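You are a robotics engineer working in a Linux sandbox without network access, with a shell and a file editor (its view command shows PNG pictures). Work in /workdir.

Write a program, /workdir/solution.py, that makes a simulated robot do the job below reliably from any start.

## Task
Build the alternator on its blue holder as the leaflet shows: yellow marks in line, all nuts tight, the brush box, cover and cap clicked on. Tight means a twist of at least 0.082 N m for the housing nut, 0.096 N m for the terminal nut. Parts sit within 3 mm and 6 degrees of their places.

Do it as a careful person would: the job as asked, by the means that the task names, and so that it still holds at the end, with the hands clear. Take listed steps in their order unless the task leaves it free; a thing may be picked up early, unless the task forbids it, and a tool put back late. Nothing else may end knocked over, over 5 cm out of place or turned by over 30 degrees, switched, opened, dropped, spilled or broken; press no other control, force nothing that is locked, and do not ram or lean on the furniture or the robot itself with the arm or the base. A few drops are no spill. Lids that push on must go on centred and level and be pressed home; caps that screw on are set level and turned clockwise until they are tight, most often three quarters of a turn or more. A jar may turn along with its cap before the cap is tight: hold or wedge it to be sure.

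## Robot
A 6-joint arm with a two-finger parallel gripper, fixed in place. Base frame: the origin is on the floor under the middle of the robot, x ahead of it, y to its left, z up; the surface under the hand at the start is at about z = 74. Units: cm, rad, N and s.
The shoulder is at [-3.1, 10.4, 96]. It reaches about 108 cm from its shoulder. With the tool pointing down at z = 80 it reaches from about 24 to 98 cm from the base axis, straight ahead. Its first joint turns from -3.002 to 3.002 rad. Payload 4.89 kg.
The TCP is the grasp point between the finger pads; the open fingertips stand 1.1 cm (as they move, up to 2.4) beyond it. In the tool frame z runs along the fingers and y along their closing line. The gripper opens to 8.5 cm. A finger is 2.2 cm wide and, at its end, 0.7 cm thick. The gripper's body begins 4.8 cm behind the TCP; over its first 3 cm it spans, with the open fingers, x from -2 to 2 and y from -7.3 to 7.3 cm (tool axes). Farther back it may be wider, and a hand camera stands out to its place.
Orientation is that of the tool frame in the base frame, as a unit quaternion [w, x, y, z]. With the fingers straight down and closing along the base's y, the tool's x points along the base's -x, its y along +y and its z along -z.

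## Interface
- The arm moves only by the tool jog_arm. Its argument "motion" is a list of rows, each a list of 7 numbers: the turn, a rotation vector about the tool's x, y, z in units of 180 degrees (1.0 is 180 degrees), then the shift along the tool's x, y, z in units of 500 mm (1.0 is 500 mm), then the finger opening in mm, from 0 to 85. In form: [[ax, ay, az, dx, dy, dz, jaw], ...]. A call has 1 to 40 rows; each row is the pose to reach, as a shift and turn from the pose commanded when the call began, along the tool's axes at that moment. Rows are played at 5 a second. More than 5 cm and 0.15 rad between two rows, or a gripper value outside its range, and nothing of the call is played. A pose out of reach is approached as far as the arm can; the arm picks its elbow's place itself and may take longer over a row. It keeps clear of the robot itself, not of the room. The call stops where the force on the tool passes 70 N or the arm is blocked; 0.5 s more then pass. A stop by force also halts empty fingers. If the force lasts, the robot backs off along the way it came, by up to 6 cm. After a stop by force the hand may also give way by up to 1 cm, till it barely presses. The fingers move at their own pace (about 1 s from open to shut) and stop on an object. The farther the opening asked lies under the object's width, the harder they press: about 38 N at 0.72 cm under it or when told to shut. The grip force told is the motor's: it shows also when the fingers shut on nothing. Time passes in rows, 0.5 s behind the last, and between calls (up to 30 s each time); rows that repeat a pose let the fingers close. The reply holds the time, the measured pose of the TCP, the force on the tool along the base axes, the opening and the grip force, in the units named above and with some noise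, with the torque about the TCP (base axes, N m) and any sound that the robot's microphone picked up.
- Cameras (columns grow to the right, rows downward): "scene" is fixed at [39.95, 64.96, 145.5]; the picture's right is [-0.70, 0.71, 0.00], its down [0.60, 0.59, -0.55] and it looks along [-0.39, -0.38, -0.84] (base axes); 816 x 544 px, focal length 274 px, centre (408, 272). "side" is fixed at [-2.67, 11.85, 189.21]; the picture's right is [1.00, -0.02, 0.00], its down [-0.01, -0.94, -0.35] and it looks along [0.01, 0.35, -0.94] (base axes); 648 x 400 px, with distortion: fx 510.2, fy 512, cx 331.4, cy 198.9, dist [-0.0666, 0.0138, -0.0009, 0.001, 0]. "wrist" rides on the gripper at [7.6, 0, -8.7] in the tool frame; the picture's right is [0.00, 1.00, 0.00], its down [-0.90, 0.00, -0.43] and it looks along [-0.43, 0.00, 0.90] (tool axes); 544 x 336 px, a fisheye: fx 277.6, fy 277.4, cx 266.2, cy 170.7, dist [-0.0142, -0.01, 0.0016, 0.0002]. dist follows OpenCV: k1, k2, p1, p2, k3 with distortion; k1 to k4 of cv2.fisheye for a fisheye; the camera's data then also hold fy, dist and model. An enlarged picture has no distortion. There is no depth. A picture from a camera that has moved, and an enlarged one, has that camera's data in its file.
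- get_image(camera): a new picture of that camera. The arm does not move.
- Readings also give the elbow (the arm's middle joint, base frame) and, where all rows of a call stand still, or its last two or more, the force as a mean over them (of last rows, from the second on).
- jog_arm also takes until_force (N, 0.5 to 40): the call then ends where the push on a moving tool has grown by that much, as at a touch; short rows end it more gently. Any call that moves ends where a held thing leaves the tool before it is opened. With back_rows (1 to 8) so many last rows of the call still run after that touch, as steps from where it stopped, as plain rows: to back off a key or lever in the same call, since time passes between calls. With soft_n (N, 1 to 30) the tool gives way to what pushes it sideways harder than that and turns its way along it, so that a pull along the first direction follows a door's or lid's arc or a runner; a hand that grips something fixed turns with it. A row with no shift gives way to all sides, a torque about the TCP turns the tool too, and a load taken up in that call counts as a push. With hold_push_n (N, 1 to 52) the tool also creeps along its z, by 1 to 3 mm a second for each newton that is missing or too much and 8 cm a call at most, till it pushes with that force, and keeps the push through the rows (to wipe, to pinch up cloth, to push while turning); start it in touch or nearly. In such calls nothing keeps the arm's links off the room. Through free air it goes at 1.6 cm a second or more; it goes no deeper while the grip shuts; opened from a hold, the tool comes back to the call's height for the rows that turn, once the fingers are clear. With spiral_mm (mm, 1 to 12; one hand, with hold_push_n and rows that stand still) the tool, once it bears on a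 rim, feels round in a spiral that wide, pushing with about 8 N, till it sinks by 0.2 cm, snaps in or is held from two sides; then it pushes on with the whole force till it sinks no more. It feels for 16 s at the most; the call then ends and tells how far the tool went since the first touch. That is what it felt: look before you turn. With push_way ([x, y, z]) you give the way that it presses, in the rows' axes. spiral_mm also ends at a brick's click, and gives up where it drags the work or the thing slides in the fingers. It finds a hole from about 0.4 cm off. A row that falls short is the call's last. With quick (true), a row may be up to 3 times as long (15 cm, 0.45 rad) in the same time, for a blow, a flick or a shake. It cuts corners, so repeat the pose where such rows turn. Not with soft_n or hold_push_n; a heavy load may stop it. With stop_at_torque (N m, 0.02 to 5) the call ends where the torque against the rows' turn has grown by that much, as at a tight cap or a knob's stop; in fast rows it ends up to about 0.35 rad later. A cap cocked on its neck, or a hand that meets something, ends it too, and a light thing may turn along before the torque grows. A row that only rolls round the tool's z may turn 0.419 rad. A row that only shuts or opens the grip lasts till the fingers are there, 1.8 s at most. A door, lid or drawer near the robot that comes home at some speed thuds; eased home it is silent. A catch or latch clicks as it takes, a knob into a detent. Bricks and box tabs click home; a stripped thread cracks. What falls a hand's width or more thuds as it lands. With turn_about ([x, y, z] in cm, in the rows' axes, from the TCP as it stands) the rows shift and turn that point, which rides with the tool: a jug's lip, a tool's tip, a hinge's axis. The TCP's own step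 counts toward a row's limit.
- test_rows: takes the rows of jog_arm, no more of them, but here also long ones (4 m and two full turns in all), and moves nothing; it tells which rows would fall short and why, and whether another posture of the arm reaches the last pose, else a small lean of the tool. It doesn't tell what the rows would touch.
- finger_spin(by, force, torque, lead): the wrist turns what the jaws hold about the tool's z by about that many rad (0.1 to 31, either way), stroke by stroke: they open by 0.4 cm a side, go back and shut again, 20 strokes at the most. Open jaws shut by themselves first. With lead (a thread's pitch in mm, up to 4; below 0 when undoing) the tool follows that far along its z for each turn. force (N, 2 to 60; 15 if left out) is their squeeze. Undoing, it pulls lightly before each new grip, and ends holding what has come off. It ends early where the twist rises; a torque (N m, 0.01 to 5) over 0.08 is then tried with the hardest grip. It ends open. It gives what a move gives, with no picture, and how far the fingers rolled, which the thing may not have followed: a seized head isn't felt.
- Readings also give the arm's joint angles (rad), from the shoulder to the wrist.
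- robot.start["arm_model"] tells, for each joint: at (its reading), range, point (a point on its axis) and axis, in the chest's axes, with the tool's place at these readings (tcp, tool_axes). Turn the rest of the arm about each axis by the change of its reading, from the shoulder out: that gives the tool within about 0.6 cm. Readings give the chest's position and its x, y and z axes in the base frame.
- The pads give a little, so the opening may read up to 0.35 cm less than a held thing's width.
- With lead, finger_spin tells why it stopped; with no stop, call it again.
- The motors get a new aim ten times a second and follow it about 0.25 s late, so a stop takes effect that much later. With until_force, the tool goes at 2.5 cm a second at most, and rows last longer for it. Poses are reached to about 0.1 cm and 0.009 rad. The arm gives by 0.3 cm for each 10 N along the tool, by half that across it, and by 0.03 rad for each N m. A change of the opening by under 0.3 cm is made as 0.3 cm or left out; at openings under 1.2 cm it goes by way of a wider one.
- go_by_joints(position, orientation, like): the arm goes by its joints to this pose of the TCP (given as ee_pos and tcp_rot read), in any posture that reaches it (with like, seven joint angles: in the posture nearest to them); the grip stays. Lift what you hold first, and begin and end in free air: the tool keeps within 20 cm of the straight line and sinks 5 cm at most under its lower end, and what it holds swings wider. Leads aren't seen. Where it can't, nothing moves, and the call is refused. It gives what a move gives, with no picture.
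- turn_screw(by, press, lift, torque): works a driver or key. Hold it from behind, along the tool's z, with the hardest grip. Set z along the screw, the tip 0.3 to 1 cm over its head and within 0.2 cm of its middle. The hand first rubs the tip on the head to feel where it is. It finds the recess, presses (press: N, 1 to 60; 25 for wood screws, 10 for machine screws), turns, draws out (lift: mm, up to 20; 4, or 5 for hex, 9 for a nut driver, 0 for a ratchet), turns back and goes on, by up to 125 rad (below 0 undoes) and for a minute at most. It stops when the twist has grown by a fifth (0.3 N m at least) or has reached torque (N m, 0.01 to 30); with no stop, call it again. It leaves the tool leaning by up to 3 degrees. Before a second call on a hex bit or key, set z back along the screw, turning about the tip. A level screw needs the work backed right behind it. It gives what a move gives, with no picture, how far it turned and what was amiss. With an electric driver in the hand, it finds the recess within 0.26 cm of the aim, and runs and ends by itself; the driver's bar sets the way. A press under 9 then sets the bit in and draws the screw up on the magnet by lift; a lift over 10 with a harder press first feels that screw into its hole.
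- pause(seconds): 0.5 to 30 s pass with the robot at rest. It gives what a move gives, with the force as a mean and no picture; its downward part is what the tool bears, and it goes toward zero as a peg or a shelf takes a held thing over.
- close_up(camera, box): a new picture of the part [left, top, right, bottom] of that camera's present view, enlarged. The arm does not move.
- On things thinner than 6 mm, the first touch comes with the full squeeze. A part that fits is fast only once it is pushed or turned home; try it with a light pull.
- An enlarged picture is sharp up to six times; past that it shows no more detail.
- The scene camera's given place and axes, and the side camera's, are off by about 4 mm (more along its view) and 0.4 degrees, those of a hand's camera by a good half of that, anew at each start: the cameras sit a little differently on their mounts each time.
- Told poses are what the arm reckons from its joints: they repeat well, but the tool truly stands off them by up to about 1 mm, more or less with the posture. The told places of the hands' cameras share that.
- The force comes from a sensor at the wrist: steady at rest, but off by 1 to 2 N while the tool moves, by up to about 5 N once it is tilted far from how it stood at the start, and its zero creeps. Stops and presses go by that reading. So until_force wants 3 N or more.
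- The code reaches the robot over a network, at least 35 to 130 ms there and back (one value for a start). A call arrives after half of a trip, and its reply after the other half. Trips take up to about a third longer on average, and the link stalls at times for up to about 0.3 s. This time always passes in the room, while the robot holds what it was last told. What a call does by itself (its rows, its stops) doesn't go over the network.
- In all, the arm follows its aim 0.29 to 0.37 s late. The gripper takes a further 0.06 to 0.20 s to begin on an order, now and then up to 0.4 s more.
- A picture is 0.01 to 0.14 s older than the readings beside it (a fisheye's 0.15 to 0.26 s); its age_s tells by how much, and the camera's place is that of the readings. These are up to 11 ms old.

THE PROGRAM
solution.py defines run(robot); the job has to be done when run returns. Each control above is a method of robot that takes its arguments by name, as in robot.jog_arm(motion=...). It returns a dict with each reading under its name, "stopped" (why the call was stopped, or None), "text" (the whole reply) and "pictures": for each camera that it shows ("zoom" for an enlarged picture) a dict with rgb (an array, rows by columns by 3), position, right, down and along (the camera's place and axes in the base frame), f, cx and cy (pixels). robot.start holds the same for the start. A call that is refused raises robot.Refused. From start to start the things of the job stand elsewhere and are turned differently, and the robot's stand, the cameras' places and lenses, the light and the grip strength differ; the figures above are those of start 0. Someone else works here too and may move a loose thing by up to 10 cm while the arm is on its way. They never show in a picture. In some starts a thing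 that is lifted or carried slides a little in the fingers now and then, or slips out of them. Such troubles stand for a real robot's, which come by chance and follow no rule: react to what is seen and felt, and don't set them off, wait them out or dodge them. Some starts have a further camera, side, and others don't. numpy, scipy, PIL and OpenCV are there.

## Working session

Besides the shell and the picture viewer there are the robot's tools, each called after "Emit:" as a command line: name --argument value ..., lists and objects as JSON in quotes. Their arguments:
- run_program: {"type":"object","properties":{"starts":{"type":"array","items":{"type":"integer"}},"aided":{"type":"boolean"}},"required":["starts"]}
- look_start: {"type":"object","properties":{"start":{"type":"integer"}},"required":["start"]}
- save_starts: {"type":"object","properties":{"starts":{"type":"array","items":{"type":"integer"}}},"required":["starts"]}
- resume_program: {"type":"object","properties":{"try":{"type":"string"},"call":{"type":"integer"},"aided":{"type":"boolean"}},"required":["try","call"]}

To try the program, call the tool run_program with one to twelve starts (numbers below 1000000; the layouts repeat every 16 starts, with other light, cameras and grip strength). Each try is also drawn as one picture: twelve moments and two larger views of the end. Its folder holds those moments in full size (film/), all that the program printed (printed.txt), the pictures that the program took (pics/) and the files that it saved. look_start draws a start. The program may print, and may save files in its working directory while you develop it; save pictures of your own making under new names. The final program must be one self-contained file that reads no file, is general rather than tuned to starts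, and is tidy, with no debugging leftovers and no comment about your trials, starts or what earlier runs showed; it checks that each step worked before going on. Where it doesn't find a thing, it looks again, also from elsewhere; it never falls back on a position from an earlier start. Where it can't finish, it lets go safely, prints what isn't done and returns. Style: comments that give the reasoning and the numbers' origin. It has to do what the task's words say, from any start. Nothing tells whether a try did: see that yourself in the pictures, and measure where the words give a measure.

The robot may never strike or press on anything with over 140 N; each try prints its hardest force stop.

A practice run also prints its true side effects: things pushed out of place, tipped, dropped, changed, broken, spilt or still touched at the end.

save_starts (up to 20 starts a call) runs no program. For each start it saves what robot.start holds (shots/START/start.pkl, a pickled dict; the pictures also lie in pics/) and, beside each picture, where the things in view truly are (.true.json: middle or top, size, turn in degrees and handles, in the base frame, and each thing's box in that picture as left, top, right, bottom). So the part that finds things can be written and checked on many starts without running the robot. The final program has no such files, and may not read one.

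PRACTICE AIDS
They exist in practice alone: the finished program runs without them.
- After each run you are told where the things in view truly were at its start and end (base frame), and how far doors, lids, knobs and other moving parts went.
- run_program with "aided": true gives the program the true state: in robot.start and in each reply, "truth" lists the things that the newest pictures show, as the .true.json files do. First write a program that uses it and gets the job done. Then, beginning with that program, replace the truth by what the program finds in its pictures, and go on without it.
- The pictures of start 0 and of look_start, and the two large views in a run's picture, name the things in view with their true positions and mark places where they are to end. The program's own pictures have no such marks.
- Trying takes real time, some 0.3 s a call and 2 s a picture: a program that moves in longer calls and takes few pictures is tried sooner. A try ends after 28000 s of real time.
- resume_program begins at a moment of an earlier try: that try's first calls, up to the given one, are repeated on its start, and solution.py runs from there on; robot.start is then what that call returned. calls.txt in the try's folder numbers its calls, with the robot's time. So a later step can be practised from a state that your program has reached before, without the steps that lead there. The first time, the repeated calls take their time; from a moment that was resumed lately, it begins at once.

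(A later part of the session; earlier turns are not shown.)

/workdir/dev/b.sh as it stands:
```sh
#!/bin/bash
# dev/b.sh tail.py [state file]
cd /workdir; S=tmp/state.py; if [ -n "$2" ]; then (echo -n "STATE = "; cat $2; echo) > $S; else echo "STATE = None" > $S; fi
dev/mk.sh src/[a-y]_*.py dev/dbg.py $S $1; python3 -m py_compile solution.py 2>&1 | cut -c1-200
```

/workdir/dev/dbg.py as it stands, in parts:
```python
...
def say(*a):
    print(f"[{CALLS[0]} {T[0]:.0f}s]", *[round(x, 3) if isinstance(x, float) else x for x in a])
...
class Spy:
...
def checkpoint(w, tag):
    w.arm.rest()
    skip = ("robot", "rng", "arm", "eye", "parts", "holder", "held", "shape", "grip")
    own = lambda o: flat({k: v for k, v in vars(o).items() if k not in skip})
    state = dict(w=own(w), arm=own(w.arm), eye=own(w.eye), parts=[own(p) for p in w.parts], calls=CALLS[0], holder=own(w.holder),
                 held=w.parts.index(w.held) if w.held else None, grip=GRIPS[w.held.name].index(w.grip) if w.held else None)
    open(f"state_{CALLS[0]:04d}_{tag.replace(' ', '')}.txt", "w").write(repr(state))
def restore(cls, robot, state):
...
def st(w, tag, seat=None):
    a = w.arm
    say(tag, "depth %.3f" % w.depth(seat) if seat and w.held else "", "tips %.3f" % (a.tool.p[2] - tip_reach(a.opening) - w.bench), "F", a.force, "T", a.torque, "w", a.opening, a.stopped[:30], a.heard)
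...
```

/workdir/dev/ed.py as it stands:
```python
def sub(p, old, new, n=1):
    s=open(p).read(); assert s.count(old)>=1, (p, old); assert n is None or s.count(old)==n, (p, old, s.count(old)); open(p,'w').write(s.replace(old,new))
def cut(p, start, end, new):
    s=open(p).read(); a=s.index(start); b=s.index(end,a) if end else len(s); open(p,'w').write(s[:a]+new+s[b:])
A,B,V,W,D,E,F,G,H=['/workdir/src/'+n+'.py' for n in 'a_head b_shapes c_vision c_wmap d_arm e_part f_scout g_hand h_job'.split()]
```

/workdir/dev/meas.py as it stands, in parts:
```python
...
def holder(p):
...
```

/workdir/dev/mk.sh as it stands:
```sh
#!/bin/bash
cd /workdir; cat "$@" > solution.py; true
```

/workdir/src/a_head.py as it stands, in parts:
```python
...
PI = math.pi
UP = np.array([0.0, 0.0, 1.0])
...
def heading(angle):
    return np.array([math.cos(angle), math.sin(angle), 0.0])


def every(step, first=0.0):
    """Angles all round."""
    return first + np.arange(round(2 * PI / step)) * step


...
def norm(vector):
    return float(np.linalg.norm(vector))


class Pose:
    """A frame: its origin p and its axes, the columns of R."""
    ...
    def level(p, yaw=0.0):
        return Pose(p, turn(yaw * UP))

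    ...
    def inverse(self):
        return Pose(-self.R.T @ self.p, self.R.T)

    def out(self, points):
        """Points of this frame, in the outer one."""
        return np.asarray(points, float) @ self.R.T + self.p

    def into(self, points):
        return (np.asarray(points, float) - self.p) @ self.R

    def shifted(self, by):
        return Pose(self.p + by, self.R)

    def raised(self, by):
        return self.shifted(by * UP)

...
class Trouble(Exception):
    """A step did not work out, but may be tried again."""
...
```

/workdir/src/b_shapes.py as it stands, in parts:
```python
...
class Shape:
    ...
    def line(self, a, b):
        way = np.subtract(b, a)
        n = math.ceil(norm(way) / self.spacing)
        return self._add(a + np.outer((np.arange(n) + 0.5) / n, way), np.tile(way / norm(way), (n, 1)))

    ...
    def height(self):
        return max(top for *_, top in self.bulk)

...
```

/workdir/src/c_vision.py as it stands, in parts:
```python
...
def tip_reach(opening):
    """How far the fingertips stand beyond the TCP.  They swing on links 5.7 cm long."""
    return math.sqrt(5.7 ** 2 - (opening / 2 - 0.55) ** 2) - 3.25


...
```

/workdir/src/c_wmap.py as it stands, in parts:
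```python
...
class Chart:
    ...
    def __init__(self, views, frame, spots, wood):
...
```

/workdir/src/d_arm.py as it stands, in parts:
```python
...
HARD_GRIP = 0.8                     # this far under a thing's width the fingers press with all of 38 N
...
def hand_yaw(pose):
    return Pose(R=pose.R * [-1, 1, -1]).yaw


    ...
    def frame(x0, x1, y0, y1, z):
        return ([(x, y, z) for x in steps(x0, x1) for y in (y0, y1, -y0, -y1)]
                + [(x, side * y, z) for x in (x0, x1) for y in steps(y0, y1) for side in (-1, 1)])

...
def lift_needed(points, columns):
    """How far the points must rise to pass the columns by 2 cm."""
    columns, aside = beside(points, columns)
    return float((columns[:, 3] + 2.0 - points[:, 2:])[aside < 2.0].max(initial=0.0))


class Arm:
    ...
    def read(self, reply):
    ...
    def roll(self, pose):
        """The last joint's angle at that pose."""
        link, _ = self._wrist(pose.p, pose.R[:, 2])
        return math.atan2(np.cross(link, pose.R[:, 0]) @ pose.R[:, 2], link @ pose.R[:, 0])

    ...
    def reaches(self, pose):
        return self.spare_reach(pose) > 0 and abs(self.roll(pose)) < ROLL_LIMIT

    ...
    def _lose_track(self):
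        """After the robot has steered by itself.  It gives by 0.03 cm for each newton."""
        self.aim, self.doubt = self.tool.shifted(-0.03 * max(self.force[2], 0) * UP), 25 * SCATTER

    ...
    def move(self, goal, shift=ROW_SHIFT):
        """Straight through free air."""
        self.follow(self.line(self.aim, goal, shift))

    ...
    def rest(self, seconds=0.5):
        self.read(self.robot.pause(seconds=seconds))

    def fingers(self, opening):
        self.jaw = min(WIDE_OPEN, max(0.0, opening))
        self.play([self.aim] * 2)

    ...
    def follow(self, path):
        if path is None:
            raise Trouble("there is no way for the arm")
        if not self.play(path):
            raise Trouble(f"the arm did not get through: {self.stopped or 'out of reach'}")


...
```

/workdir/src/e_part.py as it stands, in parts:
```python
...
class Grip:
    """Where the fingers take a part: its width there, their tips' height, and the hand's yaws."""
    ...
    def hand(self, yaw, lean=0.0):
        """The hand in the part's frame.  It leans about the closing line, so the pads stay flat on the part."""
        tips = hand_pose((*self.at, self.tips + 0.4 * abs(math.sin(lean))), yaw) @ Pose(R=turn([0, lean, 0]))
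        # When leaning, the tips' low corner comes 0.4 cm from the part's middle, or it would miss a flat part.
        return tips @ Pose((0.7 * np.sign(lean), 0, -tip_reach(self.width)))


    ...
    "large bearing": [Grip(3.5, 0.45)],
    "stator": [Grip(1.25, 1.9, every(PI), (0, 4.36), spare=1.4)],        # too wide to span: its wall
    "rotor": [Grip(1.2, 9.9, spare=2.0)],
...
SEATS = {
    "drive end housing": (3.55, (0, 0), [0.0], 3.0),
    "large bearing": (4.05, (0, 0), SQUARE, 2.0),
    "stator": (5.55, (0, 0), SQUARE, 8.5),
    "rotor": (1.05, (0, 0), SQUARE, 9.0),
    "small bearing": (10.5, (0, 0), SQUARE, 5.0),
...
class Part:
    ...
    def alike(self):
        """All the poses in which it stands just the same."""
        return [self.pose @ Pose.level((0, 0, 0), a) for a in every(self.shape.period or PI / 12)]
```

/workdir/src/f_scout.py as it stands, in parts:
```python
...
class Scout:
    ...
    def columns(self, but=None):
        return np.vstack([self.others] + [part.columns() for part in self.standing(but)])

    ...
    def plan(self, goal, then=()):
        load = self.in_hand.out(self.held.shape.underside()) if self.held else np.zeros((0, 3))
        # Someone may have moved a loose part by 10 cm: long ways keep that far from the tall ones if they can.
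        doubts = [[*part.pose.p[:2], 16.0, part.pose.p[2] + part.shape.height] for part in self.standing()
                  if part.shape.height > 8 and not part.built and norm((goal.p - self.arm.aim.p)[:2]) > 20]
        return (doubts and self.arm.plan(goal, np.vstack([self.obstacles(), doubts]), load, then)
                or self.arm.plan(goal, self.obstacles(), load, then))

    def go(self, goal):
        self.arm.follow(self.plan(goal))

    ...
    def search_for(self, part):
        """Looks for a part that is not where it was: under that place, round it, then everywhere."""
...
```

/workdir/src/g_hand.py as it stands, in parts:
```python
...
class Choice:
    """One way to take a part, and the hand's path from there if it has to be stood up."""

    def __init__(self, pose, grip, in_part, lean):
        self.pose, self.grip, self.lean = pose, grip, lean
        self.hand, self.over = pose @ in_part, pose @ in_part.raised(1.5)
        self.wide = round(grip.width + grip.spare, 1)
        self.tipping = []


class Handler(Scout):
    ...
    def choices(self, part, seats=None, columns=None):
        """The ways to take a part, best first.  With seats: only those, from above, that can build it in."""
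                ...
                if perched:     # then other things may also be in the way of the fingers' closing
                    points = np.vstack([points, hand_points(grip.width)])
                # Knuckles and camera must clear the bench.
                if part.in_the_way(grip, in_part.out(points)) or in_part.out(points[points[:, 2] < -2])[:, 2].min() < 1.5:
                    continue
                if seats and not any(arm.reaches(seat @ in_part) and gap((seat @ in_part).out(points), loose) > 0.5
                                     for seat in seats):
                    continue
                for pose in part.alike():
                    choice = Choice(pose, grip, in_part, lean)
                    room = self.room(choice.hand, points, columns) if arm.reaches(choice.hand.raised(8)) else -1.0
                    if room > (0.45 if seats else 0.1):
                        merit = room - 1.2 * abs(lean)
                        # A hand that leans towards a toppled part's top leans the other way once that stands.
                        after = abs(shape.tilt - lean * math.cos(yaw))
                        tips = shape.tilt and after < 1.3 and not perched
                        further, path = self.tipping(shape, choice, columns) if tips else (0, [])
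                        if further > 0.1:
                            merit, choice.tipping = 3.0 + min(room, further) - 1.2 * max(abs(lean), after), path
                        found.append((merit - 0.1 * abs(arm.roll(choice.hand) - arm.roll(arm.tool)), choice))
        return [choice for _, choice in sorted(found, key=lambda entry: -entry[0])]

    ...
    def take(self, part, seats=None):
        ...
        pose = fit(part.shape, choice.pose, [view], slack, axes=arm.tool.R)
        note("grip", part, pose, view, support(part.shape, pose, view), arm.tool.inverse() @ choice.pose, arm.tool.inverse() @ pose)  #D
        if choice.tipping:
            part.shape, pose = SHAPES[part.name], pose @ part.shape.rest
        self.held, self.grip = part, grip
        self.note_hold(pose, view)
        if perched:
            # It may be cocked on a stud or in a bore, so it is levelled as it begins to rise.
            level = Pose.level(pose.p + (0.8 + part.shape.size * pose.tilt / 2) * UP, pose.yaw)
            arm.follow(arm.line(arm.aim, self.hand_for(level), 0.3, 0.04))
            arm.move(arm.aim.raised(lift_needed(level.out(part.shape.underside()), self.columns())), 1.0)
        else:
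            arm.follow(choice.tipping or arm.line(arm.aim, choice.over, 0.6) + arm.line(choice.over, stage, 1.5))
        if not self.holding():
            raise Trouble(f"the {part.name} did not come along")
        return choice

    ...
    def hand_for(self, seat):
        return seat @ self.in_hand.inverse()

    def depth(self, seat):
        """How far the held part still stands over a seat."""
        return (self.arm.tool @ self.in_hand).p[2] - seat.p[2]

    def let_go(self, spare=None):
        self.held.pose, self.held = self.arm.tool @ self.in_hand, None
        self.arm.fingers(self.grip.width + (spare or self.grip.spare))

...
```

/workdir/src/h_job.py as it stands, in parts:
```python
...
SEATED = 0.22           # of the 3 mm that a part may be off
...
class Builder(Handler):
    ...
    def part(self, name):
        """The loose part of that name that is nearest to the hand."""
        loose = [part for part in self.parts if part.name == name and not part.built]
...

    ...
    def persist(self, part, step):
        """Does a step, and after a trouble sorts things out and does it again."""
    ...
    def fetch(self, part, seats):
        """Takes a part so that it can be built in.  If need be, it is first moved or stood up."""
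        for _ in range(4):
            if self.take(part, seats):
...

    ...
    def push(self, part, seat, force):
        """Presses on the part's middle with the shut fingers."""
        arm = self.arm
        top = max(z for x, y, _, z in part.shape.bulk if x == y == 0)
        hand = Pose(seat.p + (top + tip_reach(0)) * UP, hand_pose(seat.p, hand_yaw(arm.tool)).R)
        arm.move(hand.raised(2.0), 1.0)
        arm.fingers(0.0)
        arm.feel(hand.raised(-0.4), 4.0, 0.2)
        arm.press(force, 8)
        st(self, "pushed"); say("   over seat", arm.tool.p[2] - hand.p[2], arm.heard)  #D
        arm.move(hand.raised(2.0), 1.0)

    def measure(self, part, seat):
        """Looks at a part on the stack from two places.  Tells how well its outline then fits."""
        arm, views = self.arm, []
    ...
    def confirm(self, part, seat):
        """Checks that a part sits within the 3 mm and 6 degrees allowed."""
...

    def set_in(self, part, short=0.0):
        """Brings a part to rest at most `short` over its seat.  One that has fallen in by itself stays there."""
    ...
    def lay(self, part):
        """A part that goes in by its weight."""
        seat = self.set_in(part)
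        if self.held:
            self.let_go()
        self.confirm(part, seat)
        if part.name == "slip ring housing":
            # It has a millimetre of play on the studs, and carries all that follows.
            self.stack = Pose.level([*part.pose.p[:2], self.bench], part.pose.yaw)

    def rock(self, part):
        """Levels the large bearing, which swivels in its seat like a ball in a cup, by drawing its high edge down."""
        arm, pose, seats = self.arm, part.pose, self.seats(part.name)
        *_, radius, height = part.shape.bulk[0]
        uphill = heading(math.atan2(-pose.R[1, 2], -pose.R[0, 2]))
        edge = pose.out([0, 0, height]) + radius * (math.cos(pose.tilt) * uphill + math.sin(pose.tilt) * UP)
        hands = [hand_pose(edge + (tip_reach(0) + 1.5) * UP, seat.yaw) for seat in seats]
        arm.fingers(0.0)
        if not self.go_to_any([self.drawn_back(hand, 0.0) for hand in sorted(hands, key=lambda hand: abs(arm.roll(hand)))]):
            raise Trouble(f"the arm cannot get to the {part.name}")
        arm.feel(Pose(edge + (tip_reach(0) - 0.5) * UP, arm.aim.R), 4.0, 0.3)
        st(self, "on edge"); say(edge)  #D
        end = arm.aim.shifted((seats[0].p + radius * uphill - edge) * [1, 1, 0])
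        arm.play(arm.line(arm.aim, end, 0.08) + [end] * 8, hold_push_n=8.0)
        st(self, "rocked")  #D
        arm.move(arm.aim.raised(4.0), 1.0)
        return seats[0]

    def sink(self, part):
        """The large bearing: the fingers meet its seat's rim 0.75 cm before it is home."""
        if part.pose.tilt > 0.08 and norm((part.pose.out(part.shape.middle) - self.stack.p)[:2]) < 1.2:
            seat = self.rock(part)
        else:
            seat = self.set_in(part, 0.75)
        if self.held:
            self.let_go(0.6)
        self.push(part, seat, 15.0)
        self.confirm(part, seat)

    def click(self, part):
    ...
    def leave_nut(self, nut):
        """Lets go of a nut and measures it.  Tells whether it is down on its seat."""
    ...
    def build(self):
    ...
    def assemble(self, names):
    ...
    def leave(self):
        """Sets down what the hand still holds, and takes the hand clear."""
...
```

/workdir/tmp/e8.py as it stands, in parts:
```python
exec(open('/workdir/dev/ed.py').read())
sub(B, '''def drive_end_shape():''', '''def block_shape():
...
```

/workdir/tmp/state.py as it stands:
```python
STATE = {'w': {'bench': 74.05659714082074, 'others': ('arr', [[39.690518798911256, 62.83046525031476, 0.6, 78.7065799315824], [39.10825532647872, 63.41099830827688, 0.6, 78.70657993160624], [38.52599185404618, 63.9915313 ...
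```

```bash
cd /workdir; cp -r src old/src_0800; cat > tmp/e1.py <<'E'
exec(open('/workdir/dev/ed.py').read())
sub(E,'''    "stator": [Grip(1.25, 1.9, every(PI), (0, 4.36), spare=1.4)],        # too wide to span: its wall''',
'''    # Too wide to span.  Its weight prises the fingers off its wall unless they reach far down the core.
    "stator": [Grip(1.25, 1.15, every(PI), (0, 4.36), spare=1.4)],''')
sub(E,'''for a in every(self.shape.period or PI / 12)]
''','''for a in every(self.shape.period or PI / 12)]

    def stand_ins(self):
        """Level poses about the middle of a small part that lies at a slant, each with what speaks against it.

        Upright fingers can pinch it as if it lay so; best low down, and along the line about which it tilts."""
        if self.shape.period or self.shape.size > 2.5 or self.pose.tilt < 0.08:
            return []
        half = self.shape.height / 2
        return [(Pose.level(self.pose.out([0, 0, half]) + (up - half) * UP, a),
                 1.5 * up + 2 * abs(self.pose.R[:, 2] @ heading(a + PI / 2)))
                for up in (0.0, 0.15, 0.3, 0.45) for a in every(PI / 18)]
''')
sub(G,'''    def __init__(self, pose, grip, in_part, lean):
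        self.pose, self.grip, self.lean = pose, grip, lean
''','''    def __init__(self, pose, grip, in_part, lean):
        self.pose = self.frame = pose       # the part's own pose, and the one for which the hand is set
        self.grip, self.lean = grip, lean
''')
sub(G,'''                for pose in part.alike():
                    choice = Choice(pose, grip, in_part, lean)
''','''                for pose, flaw in [(pose, None) for pose in part.alike()] + part.stand_ins() * (not seats and not lean):
                    choice = Choice(pose, grip, in_part, lean)
                    if flaw is not None:
                        choice.pose = part.pose
''')
sub(G,"merit = room - 1.2 * abs(lean)\n","merit = room - 1.2 * abs(lean) - (flaw or 0.0)\n")
sub(G,'''            level = Pose.level(pose.p + (0.8 + part.shape.size * pose.tilt / 2) * UP, pose.yaw)
            arm.follow(arm.line(arm.aim, self.hand_for(level), 0.3, 0.04))
            arm.move(arm.aim.raised(lift_needed(level.out(part.shape.underside()), self.columns())), 1.0)
''','''            level = Pose.level(choice.frame.p + (0.8 + part.shape.size * pose.tilt / 2) * UP, choice.frame.yaw)
            arm.follow(arm.line(arm.aim, level @ choice.frame.inverse() @ hand, 0.3, 0.04))
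            underside = (arm.aim @ self.in_hand).out(part.shape.underside())
            arm.move(arm.aim.raised(lift_needed(underside, self.columns())), 1.0)
''')
sub(F,'''        load = self.in_hand.out(self.held.shape.underside()) if self.held else np.zeros((0, 3))
''','''        load = self.in_hand.out(self.held.shape.underside()) if self.held else np.zeros((0, 3))
        # What slides in the fingers sags, the more the farther it sticks out.
        load = np.vstack([load, load + np.outer(0.5 * np.linalg.norm(load[:, :2], axis=1), UP)])
''')
sub(H,'''        st(self, "pushed"); say("   over seat", arm.tool.p[2] - hand.p[2], arm.heard)  #D
        arm.move(hand.raised(2.0), 1.0)
''','''        st(self, "pushed"); say("   over seat", arm.tool.p[2] - hand.p[2], arm.heard)  #D
        over = arm.tool.p[2] - hand.p[2]
        arm.move(hand.raised(2.0), 1.0)
        return over
''')
sub(H,'''"""Presses on the part's middle with the shut fingers."""''','''"""Presses on the part's middle with the shut fingers.  Tells how far it then stood over its seat."""''')
sub(H,'''        if part.pose.tilt > 0.08 and norm((part.pose.out(part.shape.middle) - self.stack.p)[:2]) < 1.2:
''','''        if part.pose.tilt > 0.08 and norm((part.pose.out(part.shape.middle) - self.stack.p)[:2]) < 1.2 and not self.choices(part):
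''')
sub(H,'''        self.push(part, seat, 15.0)
        self.confirm(part, seat)
''','''        if self.push(part, seat, 15.0) > SEATED:
            part.pose = seat.raised(1.0)
            raise Trouble(f"the {part.name} is cocked in its seat")
        self.confirm(part, seat)
''')
sub(H,'''        seat = self.set_in(part)
        if self.held:
            self.let_go()
''','''        # The outer finger meets the housing's rim just before the stator is home.
        seat = self.set_in(part, 0.25 * (part.name == "stator"))
        if self.held:
            self.let_go()
''')
E
python3 tmp/e1.py; cat > tmp/tail.py <<'E'
def run(robot):
    robot = Spy(robot)
    w = restore(Builder, robot, STATE); arm = w.arm; arm._lose_track(); arm.jaw = 8.5
    lb = w.part("large bearing"); lb.pose = w.stack.raised(5.0)
    try:
        w.search_for(lb)
        for c in w.choices(lb)[:5]: say(c.lean, c.frame.tilt, c.hand.p[2] - tip_reach(3.5) - w.bench, hand_yaw(c.hand))
        w.assemble(["large bearing", "stator"])
    except (Trouble, GiveUp, robot.Refused) as reason:
        print(f"Stopped, as {reason}.")
    w.leave()
E
dev/b.sh tmp/tail.py runs/034_start32/state_0090_driveendhousing.txt
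```

```text
(no output)
```

Emit:
resume_program --try "034_start32" --call 146 --aided true

```text
start 32: the program ran to its end; ended at 405 s after 82 calls; force stops 0; side effects: none; picture: runs/037_start32/film.png
truly, at the start (base frame, cm): drive end housing middle [1.6, 38.5, 78.9], turned 67.0 degrees; large bearing middle [8.3, 68.2, 74.5], turned 77.0 degrees; wound stator middle [-17.7, 52.4, 76.2], turned 0.0 degrees; small rotor middle [-31.0, 52.9, 80.9], turned -44.0 degrees; small bearing middle [33.7, 35.9, 74.4], turned 52.0 degrees; bearing sleeve middle [-12.0, 36.3, 74.5], turned 49.0 degrees; slip ring housing middle [-37.2, 73.3, 79.0], turned -137.0 degrees; small rectifier middle [28.1, 54.9, 75.0], turned -149.0 degrees; blue regulator middle [15.5, 44.1, 75.0], turned 48.0 degrees; terminal bush middle [12.7, 58.7, 75.2], turned -32.0 degrees; housing nut middle [17.0, 33.1, 74.5], turned 56.0 degrees; housing nut middle [15.8, 50.9, 74.5], turned 43.0 degrees; housing nut middle [35.3, 74.1, 74.5], turned -45.0 degrees; housing nut middle [25.9, 47.2, 74.5], turned -178.0 degrees; brush box middle [37.9, 61.5, 75.0], turned -144.0 degrees; end cover middle [32.4, 83.1, 76.3], turned 171.0 degrees
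truly, at the end (base frame, cm): drive end housing middle [2.8, 56.7, 82.5], turned 0.0 degrees; large bearing middle [2.5, 56.7, 78.6], turned 93.0 degrees; wound stator middle [2.5, 56.7, 81.8], turned -16.0 degrees; small rotor middle [-31.0, 52.9, 80.9], turned -44.0 degrees; small bearing middle [33.7, 35.9, 74.4], turned 52.0 degrees; bearing sleeve middle [-12.0, 36.3, 74.5], turned 49.0 degrees; slip ring housing middle [-37.2, 73.3, 79.0], turned -137.0 degrees; small rectifier middle [28.1, 54.9, 75.0], turned -149.0 degrees; blue regulator middle [15.5, 44.1, 75.0], turned 48.0 degrees; terminal bush middle [20.4, 64.9, 75.2], turned -41.0 degrees; housing nut middle [17.0, 33.1, 74.5], turned 56.0 degrees; housing nut middle [15.8, 50.9, 74.5], turned 43.0 degrees; housing nut middle [35.3, 74.1, 74.5], turned -45.0 degrees; housing nut middle [25.9, 47.2, 74.5], turned -178.0 degrees; brush box middle [37.9, 61.5, 75.0], turned -144.0 degrees; end cover middle [32.4, 83.1, 76.3], turned 171.0 degrees
[96 274s] perch0 large bearing [ 2.838 56.853 78.874] 0.018 tilt 0.486 sup 0.73 
[102 300s] perchclose0 large bearing [ 2.875 56.772 78.934] 0.001 tilt 0.458 sup 0.90 
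[102 300s] 0.0 0.0 5.453 -2.967
[102 300s] 0.0 0.0 5.603 -2.967
[102 300s] 0.0 0.0 5.453 -2.793
[102 300s] 0.0 0.0 5.453 3.142
[102 300s] 0.0 0.0 5.753 -2.967
[105 312s] gripped large bearing 3.48 [-0.21 -0.26  0.53] [0.014 0.011 0.028] lean 0.0
[106 312s] grip large bearing [ 2.872 56.804 78.91 ] 0.006 tilt 0.462 sup 0.82 d=[ 0.003 -0.032  0.025] r=[ 0.     0.005 -0.005]
[112 319s] hand large bearing [ 2.525 43.77  77.095] 0.032 tilt 0.002 sup 0.77 d=[0. 0. 0.] r=[0. 0. 0.]
[114 323s] set down large bearing [ 2.489 43.797 74.027] 0.008
[121 332s] look large bearing [ 2.464 43.792 73.978] 0.0 tilt 0.000 sup 0.78 
[125 338s] gripped large bearing 3.48 [-0.09  0.85  0.21] [ 0.016  0.018 -0.02 ] lean 0.0
[126 338s] grip large bearing [ 2.502 43.837 73.98 ] 2.356 tilt 0.003 sup 0.91 d=[-0.005 -0.059 -0.002] r=[-0.    -0.003  0.   ]
[131 343s] hand large bearing [ 2.539 56.634 81.102] -3.139 tilt 0.002 sup 0.93 d=[0. 0. 0.] r=[0. 0. 0.]
[133 346s] lowered depth 0.855 tips 5.359 F [0.1 0.5 0. ] T [-0.03  0.03  0.02] w 3.48 stopped in row 6: the force on 
[138 356s] pushed  tips 5.100 F [-0.34 -3.74 14.13] T [-0.1   0.07 -0.02] w 0.0  
[138 356s]    over seat -0.01 
[146 364s] CONFIRM large bearing [-0.035 -0.034  3.945] off [-0.035 -0.034 -0.105] tilt 0.014 yaw -0.000 sup [0.713 0.7   0.6   0.321]
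Done: large bearing.
[150 369s] look stator [-17.663  52.441  74.009] 0.0 tilt 0.000 sup 0.78 
[153 376s] gripped stator 1.24 [-1.21 -0.38 -0.26] [-0.035 -0.02  -0.019] lean 0.0
[154 376s] grip stator [-17.633  52.424  73.99 ] -2.88 tilt 0.001 sup 0.77 d=[0.024 0.025 0.019] r=[ 0.    -0.001 -0.   ]
[158 383s] hand stator [ 2.535 56.67  89.021] -3.136 tilt 0.006 sup 0.75 d=[-0.005 -0.003  0.06 ] r=[-0.003 -0.     0.   ]
[160 391s] lowered depth 0.265 tips 7.014 F [-0.5  0.5 -5.6] T [-0.34 -0.05  0.01] w 1.24 stopped in row 30: the force o 
[168 400s] CONFIRM stator [-0.037  0.005  5.484] off [-0.037  0.005 -0.066] tilt 0.007 yaw 0.000 sup [0.674 0.674 0.348 0.284]
Done: stator.
```

```bash
cd /workdir; cat > tmp/e1.py <<'E'
exec(open('/workdir/dev/ed.py').read())
cut(H,"    def rock(self, part):","    def sink(self","")
cut(H,"        if part.pose.tilt > 0.08 and norm((part.pose.out","        if self.held:\n            self.let_go(0.6)","        seat = self.set_in(part, 0.75)\n")
E
python3 tmp/e1.py
for f in runs/03[034]*/printed.txt; do awk -v f=$f '/gripped/{n++; last=$0} /left the tool|did not come/{split(last,a," "); print f, "lift", n, a[4],a[5], $11,$12,$13}' $f; done | sed 's/runs\///; s/printed.txt//'
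```

```text
030_start4/ lift 1 rotor 1.2 row 17: the
030_start4/ lift 6 large bearing row 13: the
033_start45/ lift 10 slip ring row 5: the
034_start32/ lift 3 large bearing row 12: the
034_start32/ lift 20 cover 3.35 row 6: the
034_start36/ lift 7 rotor 1.16 row 6: the
034_start36/ lift 16 housing nut row 7: the
034_start36/ lift 19 rectifier 1.68 row 6: the
034_start38/ lift 3 drive end row 6: the
```

```bash
cd /workdir; cat > dev/r7.py <<'E'
import random
TRUE = {"stator": "wound stator", "rotor": "small rotor", "sleeve": "bearing sleeve", "rectifier": "small rectifier", "regulator": "blue regulator", "bush": "terminal bush", "cover": "end cover", "cap": "terminal cap"}
class Dropper(Builder):
    def bring(self, part, seats):
        if self.todo.get(part.name):
            off = self.todo[part.name].pop()
            arm, above = self.arm, SEATS[part.name][3]
            arm.snapped = False
            self.fetch(part, seats)
            seat = max(seats, key=lambda s: (arm.reaches(self.hand_for(s)), -abs(arm.roll(self.hand_for(s)) - arm.roll(arm.tool))))
            way = part.pose.p - seat.p; way = way * [1, 1, 0] / norm(way[:2])
            goal = self.hand_for(seat).raised(above + 1.0).shifted(off * way)
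            if off: goal = goal.raised(lift_needed((goal @ self.in_hand).out(part.shape.underside()), self.columns()))
            self.go(goal); say("DROP", part.name, "off", off, "height", self.depth(seat))
            arm.fingers(self.grip.width + 0.5); arm.rest(); arm.fingers(self.grip.width - HARD_GRIP)
            r = self.robot.get_image(camera="wrist"); t = r.get("truth") or []; t = t["things"] if isinstance(t, dict) else t
            say("TRUE", [(self.holder.pose.into(x["centre"]).round(1).tolist(), x.get("tilt")) for x in t if x["name"] == TRUE.get(part.name, part.name)])
            checkpoint(self, "drop" + part.name)
            raise Trouble("dropped on purpose")
        return super().bring(part, seats)
    def assemble(self, names):
        for name in names:
            try:
                super().assemble([name])
            except GiveUp as reason:
                say("FAILED", name, reason)
                if name == "slip ring housing": raise
                self.leave()
                for part in self.parts:
                    if part.name == name and not part.built: part.built = True
    def fasten(self, name, studs):
        for stud in studs[:2]:
            nut = self.part(name)
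            if name == "housing nut": self.todo[name] = [self.rng.choice(OFFS)]
            self.persist(nut, functools.partial(self.start_nut, nut, stud))
            if name == "housing nut": self.leave_nut(nut)
            else: self.persist(nut, functools.partial(self.run_down, nut))
OFFS = (0, 1.0, 2.0, 3.5, 5.0, 7.0)
def run(robot):
    robot = Spy(robot)
    w = Dropper(robot); w.rng = random.Random(int(robot.start["pictures"]["wrist"]["rgb"].sum()))
    w.todo = {name: [w.rng.choice(OFFS)] for name in list(SEATS)[FIRST:]}
    try:
        w.build()
    except (Trouble, GiveUp, robot.Refused) as reason:
        print(f"Stopped, as {reason}.")
    w.leave()
    print("." * 1500)
E
(cat dev/r7.py; echo "FIRST = 4") > tmp/tail.py; dev/b.sh tmp/tail.py
```

```text
(no output)
```

Emit:
run_program --starts '[48,49,55,59]' --aided true

```text
start 48: the program ran to its end; ended at 637 s after 367 calls; force stops 0; side effects: none; picture: runs/038_start48/film.png
truly, at the start (base frame, cm): drive end housing middle [1.6, 38.5, 78.9], turned 67.0 degrees; large bearing middle [8.3, 68.2, 74.5], turned 77.0 degrees; wound stator middle [-17.7, 52.4, 76.2], turned 0.0 degrees; small rotor middle [-31.0, 52.9, 80.9], turned -44.0 degrees; small bearing middle [33.8, 35.9, 74.4], turned 52.0 degrees; bearing sleeve middle [-11.9, 36.3, 74.5], turned 49.0 degrees; slip ring housing middle [-37.2, 73.3, 79.0], turned -137.0 degrees; small rectifier middle [28.1, 54.9, 75.0], turned -149.0 degrees; blue regulator middle [15.6, 44.1, 75.0], turned 48.0 degrees; terminal bush middle [12.7, 58.7, 75.2], turned -32.0 degrees; housing nut middle [17.0, 33.1, 74.5], turned 56.0 degrees; housing nut middle [15.8, 50.9, 74.5], turned 43.0 degrees; housing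 nut middle [35.4, 74.1, 74.5], turned -45.0 degrees; housing nut middle [25.9, 47.2, 74.5], turned -178.0 degrees; brush box middle [37.9, 61.5, 75.0], turned -144.0 degrees; end cover middle [32.4, 83.1, 76.3], turned 171.0 degrees
truly, at the end (base frame, cm): drive end housing middle [2.8, 56.7, 82.5], turned 0.0 degrees; large bearing middle [2.5, 56.8, 78.6], turned 48.0 degrees; wound stator middle [2.5, 56.8, 81.8], turned -15.0 degrees; small rotor middle [2.5, 56.8, 81.9], turned -75.0 degrees; small bearing middle [4.6, 55.6, 84.1], turned 21.0 degrees; bearing sleeve middle [2.3, 56.8, 84.6], turned 67.0 degrees; slip ring housing middle [-3.5, 64.1, 83.2], turned 38.0 degrees; small rectifier middle [28.1, 54.9, 75.0], turned -149.0 degrees; blue regulator middle [15.6, 44.1, 75.0], turned 48.0 degrees; terminal bush middle [23.4, 65.3, 75.2], turned -41.0 degrees; housing nut middle [17.0, 33.1, 74.5], turned 56.0 degrees; housing nut middle [15.8, 50.9, 74.5], turned 43.0 degrees; housing nut middle [35.4, 74.1, 74.5], turned -45.0 degrees; housing nut middle [25.9, 47.2, 74.5], turned -178.0 degrees; brush box middle [37.9, 61.5, 75.0], turned -144.0 degrees; end cover middle [32.4, 83.1, 76.3], turned 171.0 degrees
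slip ring housing 2.96 [ 0.94 -0.48  1.08] [-0.065 -0.038  0.008] lean 0.0
[271 448s] grip slip ring housing [-37.15   73.231  74.033] -2.394 tilt 0.001 sup 0.78 d=[ 0.056  0.008 -0.029] r=[-0.    -0.001  0.001]
[273 458s] DROP slip ring housing off 2.0 height 8.156
[277 462s] TRUE [([-6.0, 7.4, 9.1], 82)]
Trying again: dropped on purpose.
[287 477s] perch0 slip ring housing [ 2.251 56.471 77.038] -0.057 tilt 0.105 sup 0.51 
[293 517s] perchclose0 slip ring housing [ 2.227 56.469 77.156] -0.064 tilt 0.114 sup 0.40 
[297 523s] search slip ring housing 0.0 None
[305 533s] search slip ring housing 0.0 None
[329 556s] search slip ring housing 0.0 None
[352 580s] search slip ring housing 0.0 None
[358 594s] perch0 slip ring housing [ 2.376 56.176 77.481] 0.033 tilt 0.179 sup 0.50 
[364 634s] perchclose0 slip ring housing [ 2.485 56.276 77.375] 0.052 tilt 0.168 sup 0.44 
[364 634s] FAILED slip ring housing the slip ring housing was not found
Stopped, as the slip ring housing was not found.
.........................................................................................................................................................................................................................................................................................................................................................................................................................................................................................................................................................................................................................................................................................................................................................................................................................................................................................................................................................................................................................................................................................................................................................................................................................................................................................................................................................................................................................................................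...................................................................................................

start 49: the program ran to its end; ended at 724 s after 405 calls; force stops 0; side effects: none; picture: runs/038_start49/film.png
truly, at the start (base frame, cm): drive end housing middle [26.1, 37.8, 78.9], turned -61.0 degrees; large bearing middle [77.8, 34.5, 74.5], turned 165.0 degrees; wound stator middle [26.2, 65.4, 76.2], turned -69.0 degrees; small rotor middle [41.7, 55.2, 80.9], turned -100.0 degrees; small bearing middle [46.7, 13.6, 74.4], turned 80.0 degrees; bearing sleeve middle [35.5, 44.7, 74.5], turned 162.0 degrees; slip ring housing middle [2.7, 60.9, 79.0], turned -108.0 degrees; small rectifier middle [65.0, 36.6, 75.0], turned 162.0 degrees; blue regulator middle [52.9, 57.1, 75.0], turned -38.0 degrees; terminal bush middle [60.9, 19.6, 75.2], turned -132.0 degrees; housing nut middle [60.1, 25.6, 74.5], turned 150.0 degrees; housing nut middle [89.8, 18.7, 74.5], turned -126.0 degrees; housing nut middle [33.8, 29.0, 74.5], turned 71.0 degrees; housing nut middle [66.9, 26.5, 74.5], turned -65.0 degrees; brush box middle [46.8, 33.3, 75.0], turned 112.0 degrees; end cover middle [75.9, 17.7, 76.3], turned 38.0 degrees
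truly, at the end (base frame, cm): drive end housing middle [49.1, 45.2, 82.5], turned -45.0 degrees; large bearing middle [48.9, 45.4, 78.6], turned -165.0 degrees; wound stator middle [48.9, 45.4, 81.8], turned -107.0 degrees; small rotor middle [48.9, 45.4, 81.9], turned -83.0 degrees; small bearing middle [48.9, 45.5, 85.0], turned 156.0 degrees; bearing sleeve middle [48.8, 45.5, 85.4], turned 127.0 degrees; slip ring housing middle [41.4, 46.4, 87.7], turned -41.0 degrees; small rectifier middle [65.0, 36.6, 75.0], turned 162.0 degrees; blue regulator middle [35.3, 74.4, 75.0], turned -21.0 degrees; terminal bush middle [60.9, 19.6, 75.2], turned -132.0 degrees; housing nut middle [60.1, 25.6, 74.5], turned 150.0 degrees; housing nut middle [89.8, 18.7, 74.5], turned -126.0 degrees; housing nut middle [33.8, 29.0, 74.5], turned 71.0 degrees; housing nut middle [66.9, 26.5, 74.5], turned -65.0 degrees; brush box middle [46.8, 33.3, 75.0], turned 112.0 degrees; end cover middle [75.9, 17.7, 76.3], turned 38.0 degrees
pped slip ring housing 2.95 [-0.95 -0.15  1.14] [ 0.023 -0.02   0.026] lean 0.0
[320 544s] grip slip ring housing [ 2.65  60.898 74.022] -1.892 tilt 0.003 sup 0.87 d=[-0.02  -0.027 -0.027] r=[0.003 0.    0.   ]
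[322 551s] DROP slip ring housing off 5.0 height 8.205
[326 555s] TRUE [([-5.4, -2.6, 16.6], 26)]
Trying again: dropped on purpose.
[336 571s] perch0 slip ring housing [50.599 45.921 74.488] -0.81 tilt 0.367 sup 0.37 
[342 611s] perchclose0 slip ring housing [50.714 45.802 74.25 ] -0.8 tilt 0.378 sup 0.27 
[345 614s] search slip ring housing 0.0 None
[348 620s] search slip ring housing 0.0 None
[371 644s] search slip ring housing 0.0 None
[390 664s] search slip ring housing 0.0 None
[396 681s] perch0 slip ring housing [48.563 45.486 78.14 ] -0.629 tilt 0.011 sup 0.40 
[402 721s] perchclose0 slip ring housing [48.476 45.581 78.409] -0.633 tilt 0.026 sup 0.33 
[402 721s] FAILED slip ring housing the slip ring housing was not found
Stopped, as the slip ring housing was not found.
............................................................................................................................................................................................................................................................................................................................................................................................................................................................................................................................................................................................................................................................................................................................................................................................................................................................................................................................................................................................................................................................................................................................................................................................................................................................................................................................................................................................................................................................................................................................................................

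start 55: the simulator could not run this start; take another

start 59: the simulator could not run this start; take another
```

```bash
cd /workdir; for s in 48 49 55 59; do echo == $s; sed -n '/Done: rotor/,$p' runs/038_start$s/printed.txt | grep -v "\] grip \|\] look \|gripped\|^\.\.\.\|\] hand\|lowered" | cut -c1-150 | head -48; done; ls -la runs/038_start55 | tail -3
```

```text
== 48
Done: rotor.
[166 267s] DROP small bearing off 1.0 height 6.171
[170 271s] TRUE [([2.1, -1.3, 10.0], 180)]
Trying again: dropped on purpose.
[180 288s] perch0 small bearing [ 4.532 55.541 83.711] -0.015 tilt 0.053 sup 0.79 
[186 320s] perchclose0 small bearing [ 4.553 55.526 83.598] -0.014 tilt 0.025 sup 0.92 
[186 320s] FAILED small bearing the fingers cannot get at the small bearing
[202 340s] DROP sleeve off 0 height 6.032
[206 344s] TRUE [([-0.2, 0.0, 10.5], 16)]
Trying again: dropped on purpose.
[216 359s] perch0 sleeve [ 4.921 58.773 84.788] -0.019 tilt 1.356 sup 0.65 
[222 387s] perchclose0 sleeve [ 4.91  58.736 84.702] 0.002 tilt 1.400 sup 0.52 
[226 390s] search sleeve 0.0 None
[234 400s] search sleeve 0.0 None
[258 423s] search sleeve 0.0 (array([20.698, 75.187, 74.116]), -4.940976261008451e-14)
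[258 423s] FAILED sleeve the fingers cannot get at the sleeve
[273 458s] DROP slip ring housing off 2.0 height 8.156
[277 462s] TRUE [([-6.0, 7.4, 9.1], 82)]
Trying again: dropped on purpose.
[287 477s] perch0 slip ring housing [ 2.251 56.471 77.038] -0.057 tilt 0.105 sup 0.51 
[293 517s] perchclose0 slip ring housing [ 2.227 56.469 77.156] -0.064 tilt 0.114 sup 0.40 
[297 523s] search slip ring housing 0.0 None
[305 533s] search slip ring housing 0.0 None
[329 556s] search slip ring housing 0.0 None
[352 580s] search slip ring housing 0.0 None
[358 594s] perch0 slip ring housing [ 2.376 56.176 77.481] 0.033 tilt 0.179 sup 0.50 
[364 634s] perchclose0 slip ring housing [ 2.485 56.276 77.375] 0.052 tilt 0.168 sup 0.44 
[364 634s] FAILED slip ring housing the slip ring housing was not found
Stopped, as the slip ring housing was not found.
== 49
Done: rotor.
[240 368s] DROP small bearing off 0 height 6.03
[244 372s] TRUE [([0.0, 0.0, 10.9], 0)]
Trying again: dropped on purpose.
[254 388s] perch0 small bearing [48.854 45.44  84.691] 0.006 tilt 0.025 sup 0.69 
[260 420s] perchclose0 small bearing [48.865 45.463 84.507] 0.005 tilt 0.013 sup 0.71 
[268 433s] CONFIRM small bearing [-0.057  0.042 10.544] off [-0.01   0.07   0.044] tilt 0.010 yaw 0.000 sup [0.751 0.558 0.468 0.378]
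Done: small bearing.
[278 450s] DROP sleeve off 1.0 height 6.145
[282 454s] TRUE [([-0.0, -0.2, 13.7], 60)]
Trying again: dropped on purpose.
[292 469s] perch0 sleeve [44.182 46.444 80.863] 0.084 tilt 1.333 sup 0.61 
[298 509s] perchclose0 sleeve [44.208 46.485 81.181] 0.052 tilt 1.349 sup 0.45 
[301 516s] search sleeve 0.0 None
[308 525s] search sleeve 0.0 (array([48.934, 69.494, 74.036]), -1.110140098255795e-14)
[308 525s] FAILED sleeve the fingers cannot get at the sleeve
[322 551s] DROP slip ring housing off 5.0 height 8.205
[326 555s] TRUE [([-5.4, -2.6, 16.6], 26)]
Trying again: dropped on purpose.
[336 571s] perch0 slip ring housing [50.599 45.921 74.488] -0.81 tilt 0.367 sup 0.37 
[342 611s] perchclose0 slip ring housing [50.714 45.802 74.25 ] -0.8 tilt 0.378 sup 0.27 
[345 614s] search slip ring housing 0.0 None
[348 620s] search slip ring housing 0.0 None
[371 644s] search slip ring housing 0.0 None
[390 664s] search slip ring housing 0.0 None
[396 681s] perch0 slip ring housing [48.563 45.486 78.14 ] -0.629 tilt 0.011 sup 0.40 
[402 721s] perchclose0 slip ring housing [48.476 45.581 78.409] -0.633 tilt 0.026 sup 0.33 
[402 721s] FAILED slip ring housing the slip ring housing was not found
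Stopped, as the slip ring housing was not found.
== 55
Done: rotor.
[273 499s] DROP small bearing off 3.5 height 6.005
[277 503s] TRUE [([3.0, -0.6, 10.1], 15)]
Trying again: dropped on purpose.
[287 519s] perch0 small bearing [57.68  42.67  83.973] 0.067 tilt 0.234 sup 0.87 
[293 550s] perchclose0 small bearing [57.713 42.634 84.042] 0.067 tilt 0.262 sup 0.94 
[305 570s] set down small bearing [46.813 36.199 74.127] 0.043
[330 604s] CONFIRM small bearing [-0.033  0.006 10.359] off [-0.02   0.028 -0.141] tilt 0.005 yaw 0.000 sup [0.786 0.616 0.453 0.437]
Done: small bearing.
[340 622s] DROP sleeve off 2.0 height 5.982
[344 626s] TRUE [([18.5, -0.1, 0.4], 0)]
Trying again: dropped on purpose.
[354 644s] perch0 sleeve [58.398 42.34  82.741] 0.007 tilt 1.336 sup 0.58 
[360 684s] perchclose0 sleeve [58.391 42.27  82.916] 0.037 tilt 1.295 sup 0.49 
[363 687s] search sleeve 0.0 (array([68.92 , 32.193, 74.107]), 6.478860906836823e-14)
[384 720s] CONFIRM sleeve [ 0.002  0.013 10.41 ] off [ 0.01   0.008 -0.14 ] tilt 0.006 yaw -0.000 sup [0.883 0.885 0.478 0.436]
Done: sleeve.
Trying again: the arm did not get through: stopped in row 6: the held thing left the tool; the commanded pose is now the measured one.
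[403 751s] perch0 slip ring housing [41.507 54.499 74.108] -0.693 tilt 0.009 sup 0.97 
[409 791s] perchclose0 slip ring housing [41.482 54.525 74.102] -0.694 tilt 0.002 sup 0.83 
[430 829s] CONFIRM slip ring housing [-0.036  0.025  8.379] off [-0.008  0.043 -0.091] tilt 0.005 yaw 0.003 sup [0.907 0.911 0.915 0.642]
Done: slip ring housing.
[440 851s] DROP housing nut off 5.0 height 3.97
[441 853s] SOUND heard: thud
[444 856s] TRUE [([29.6, 5.3, 0.4], 0), ([9.8, -21.1, 0.4], 0), ([25.2, -12.3, 0.4], 0), ([5.4, 9.3, 0.4], 0)]
Trying again: dropped on purpose.
[451 866s] search housing nut 0.0 (array([66.322, 48.128, 74.121]), 0.3659635382147224)
[469 891s] set down housing nut [59.573 27.762 74.127] 0.12
[486 914s] stud stud [62.068 45.372 87.527] 0.0 tilt 0.000 sup 1.00 d=[-0.062 -0.065  0.   ] r=[-0. -0.  0.]
[489 921s]   stroke 5.28 z 12.651 w 1.2 F [3.5 0.1 3. ] T 0.01  
[497 931s] CONFIRM housing nut [ 4.301  4.261 12.559] off [-0.028 -0.029 -0.096] tilt 0.007 yaw 0.000 sup [0.902 0.902 0.576 0.482]
[511 955s] DROP housing nut off 1.0 height 4.034
[512 956s] SOUND heard: thud
[515 959s] TRUE [([29.6, 5.3, 0.4], 0), ([-0.6, -14.7, 0.4], 180), ([25.2, -12.3, 0.4], 0), ([4.3, 4.3, 13.0], 0)]
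Trying again: dropped on purpose.
[525 977s] perch0 housing nut [47.24  48.23  74.609] 0.75 tilt 0.026 sup 0.63 
[531 1017s] perchclose0 housing nut [47.164 48.321 74.677] 0.77 tilt 0.132 sup 0.46 
[534 1020s] search housing nut 0.0 (array([45.172, 35.454, 74.129]), 0.25737575582283917)
[540 1027s] look2_0.0 housing nut [45.185 35.46  74.152] 0.278 tilt 0.000 sup 0.64 
[550 1042s] stud stud [49.764 46.103 87.527] -0.0 tilt 0.000 sup 0.96 d=[-0.098 -0.031  0.001] r=[-0. -0. -0.]
[553 1050s]   stroke 5.31 z 12.582 w 1.2 F [-0.2 -0.6  5.3] T 0.05  
[561 1060s] CONFIRM housing nut [-4.889 -3.852 12.606] off [0.041 0.001 0.028] tilt 0.016 yaw -0.004 sup [0.652 0.64  0.4   0.338]
Done: housing nut.
[571 1080s] DROP regulator off 1.0 height 8.153
[575 1084s] TRUE [([0.3, -2.4, 13.0], 180)]
Trying again: dropped on purpose.
[585 1100s] perch0 regulator [54.538 43.493 87.27 ] 2.909 tilt 0.015 sup 0.52 
[591 1140s] perchclose0 regulator [54.547 43.473 87.291] 2.908 tilt 0.018 sup 0.54 
== 59
Done: rotor.
[178 275s] DROP small bearing off 0 height 6.005
[182 279s] TRUE [([0.0, -0.0, 11.0], 0)]
Trying again: dropped on purpose.
[192 295s] perch0 small bearing [61.67  -7.473 84.731] 0.001 tilt 0.023 sup 0.75 
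[198 327s] perchclose0 small bearing [61.712 -7.473 84.627] 0.002 tilt 0.026 sup 0.74 
[206 335s] CONFIRM small bearing [-0.023  0.011 10.539] off [0.012 0.023 0.038] tilt 0.017 yaw -0.000 sup [0.715 0.586 0.451 0.466]
Done: small bearing.
[220 351s] DROP sleeve off 5.0 height 6.029
[221 352s] SOUND heard: thud
[224 355s] TRUE [([-2.7, -23.3, 0.4], 180)]
Trying again: dropped on purpose.
[236 370s] perch0 sleeve [57.675 -4.851 79.939] 0.026 tilt 1.360 sup 0.55 
[242 410s] perchclose0 sleeve [57.698 -4.846 80.164] 0.026 tilt 1.329 sup 0.52 
[250 418s] search sleeve 0.0 (array([38.442, -4.57 , 74.077]), 3.5272541577163815e-14)
[269 457s] spiral depth 0.722 tips 11.519 F [-0.76 -0.02  7.87] T [ 0.04 -0.13 -0.01] w 3.28  
Trying again: the sleeve stopped 0.7 cm short of its seat.
[278 470s] set down sleeve [48.624  4.622 74.037] -0.081
[299 510s] spiral depth 0.742 tips 11.496 F [-1.05 -0.12  7.96] T [ 0.02 -0.11  0.01] w 3.25  
Trying again: the sleeve stopped 0.7 cm short of its seat.
[308 522s] set down sleeve [48.624  4.622 74.037] -0.089
[329 563s] spiral depth 0.728 tips 11.336 F [-0.65  0.08  8.  ] T [ 0.08 -0.11 -0.01] w 3.25  
Trying again: the sleeve stopped 0.7 cm short of its seat.
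[338 575s] set down sleeve [48.624  4.622 74.037] -0.108
[359 616s] spiral depth 0.723 tips 11.486 F [-0.58 -0.06  7.96] T [ 0.06 -0.01 -0.01] w 3.25  
Trying again: the sleeve stopped 0.7 cm short of its seat.
[368 628s] set down sleeve [48.624  4.622 74.037] -0.04
[389 669s] spiral depth 0.738 tips 11.366 F [-0.37 -0.09  7.71] T [ 0.04 -0.14  0.01] w 3.25  
Trying again: the sleeve stopped 0.7 cm short of its seat.
[398 682s] set down sleeve [48.624  4.622 74.037] -0.137
[400 684s] FAILED sleeve the sleeve would not go in
[414 707s] DROP slip ring housing off 2.0 height 7.998
[418 711s] TRUE [([0.5, 0.8, 16.8], 17)]
Trying again: dropped on purpose.
[428 727s] perch0 slip ring housing [62.736 -6.548 85.954] -1.55 tilt 0.299 sup 0.95 
[434 766s] perchclose0 slip ring housing [62.767 -6.534 85.991] -1.549 tilt 0.300 sup 0.93 
[454 796s] CONFIRM slip ring housing [0.08  0.002 8.415] off [ 0.001 -0.08  -0.055] tilt 0.008 yaw 0.002 sup [0.823 0.82  0.816 0.804]
Done: slip ring housing.
[468 814s] DROP housing nut off 2.0 height 4.043
[472 818s] TRUE [([29.4, 1.1, 0.5], 0), ([18.4, -6.7, 0.4], 0), ([3.9, -18.5, 0.4], 0), ([4.5, 2.3, 12.6], 0)]
Trying again: dropped on purpose.
[482 835s] perch0 housing nut [ 64.049 -11.97   86.112] 0.647 tilt 0.012 sup 0.90 
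[488 862s] perchclose0 housing nut [ 64.029 -11.954  86.202] 0.655 tilt 0.005 sup 0.91 
[500 880s] set down housing nut [48.581 -4.378 74.037] 0.059
[519 900s] stud stud [ 66.012 -11.779  87.437] 0.0 tilt 0.000 sup 1.00 d=[-0.022  0.163  0.001] r=[-0. -0.  0.]
[522 907s]   stroke 5.30 z 12.580 w 1.2 F [-0.2 -3.9  2.3] T -0.01  
[530 916s] CONFIRM housing nut [ 4.337  4.353 12.523] off [ 0.021 -0.075 -0.064] tilt 0.005 yaw -0.003 sup [0.849 0.822 0.442 0.496]
[543 940s] DROP housing nut off 3.5 height 4.036
-rw-r--r--  1 agent agent 407426 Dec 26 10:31 v0708_perch0_brushbox.pk
-rw-r--r--  1 agent agent  82845 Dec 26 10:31 v0708_perch1_brushbox.jpg
-rw-r--r--  1 agent agent 413713 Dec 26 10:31 v0708_perch1_brushbox.pk
```

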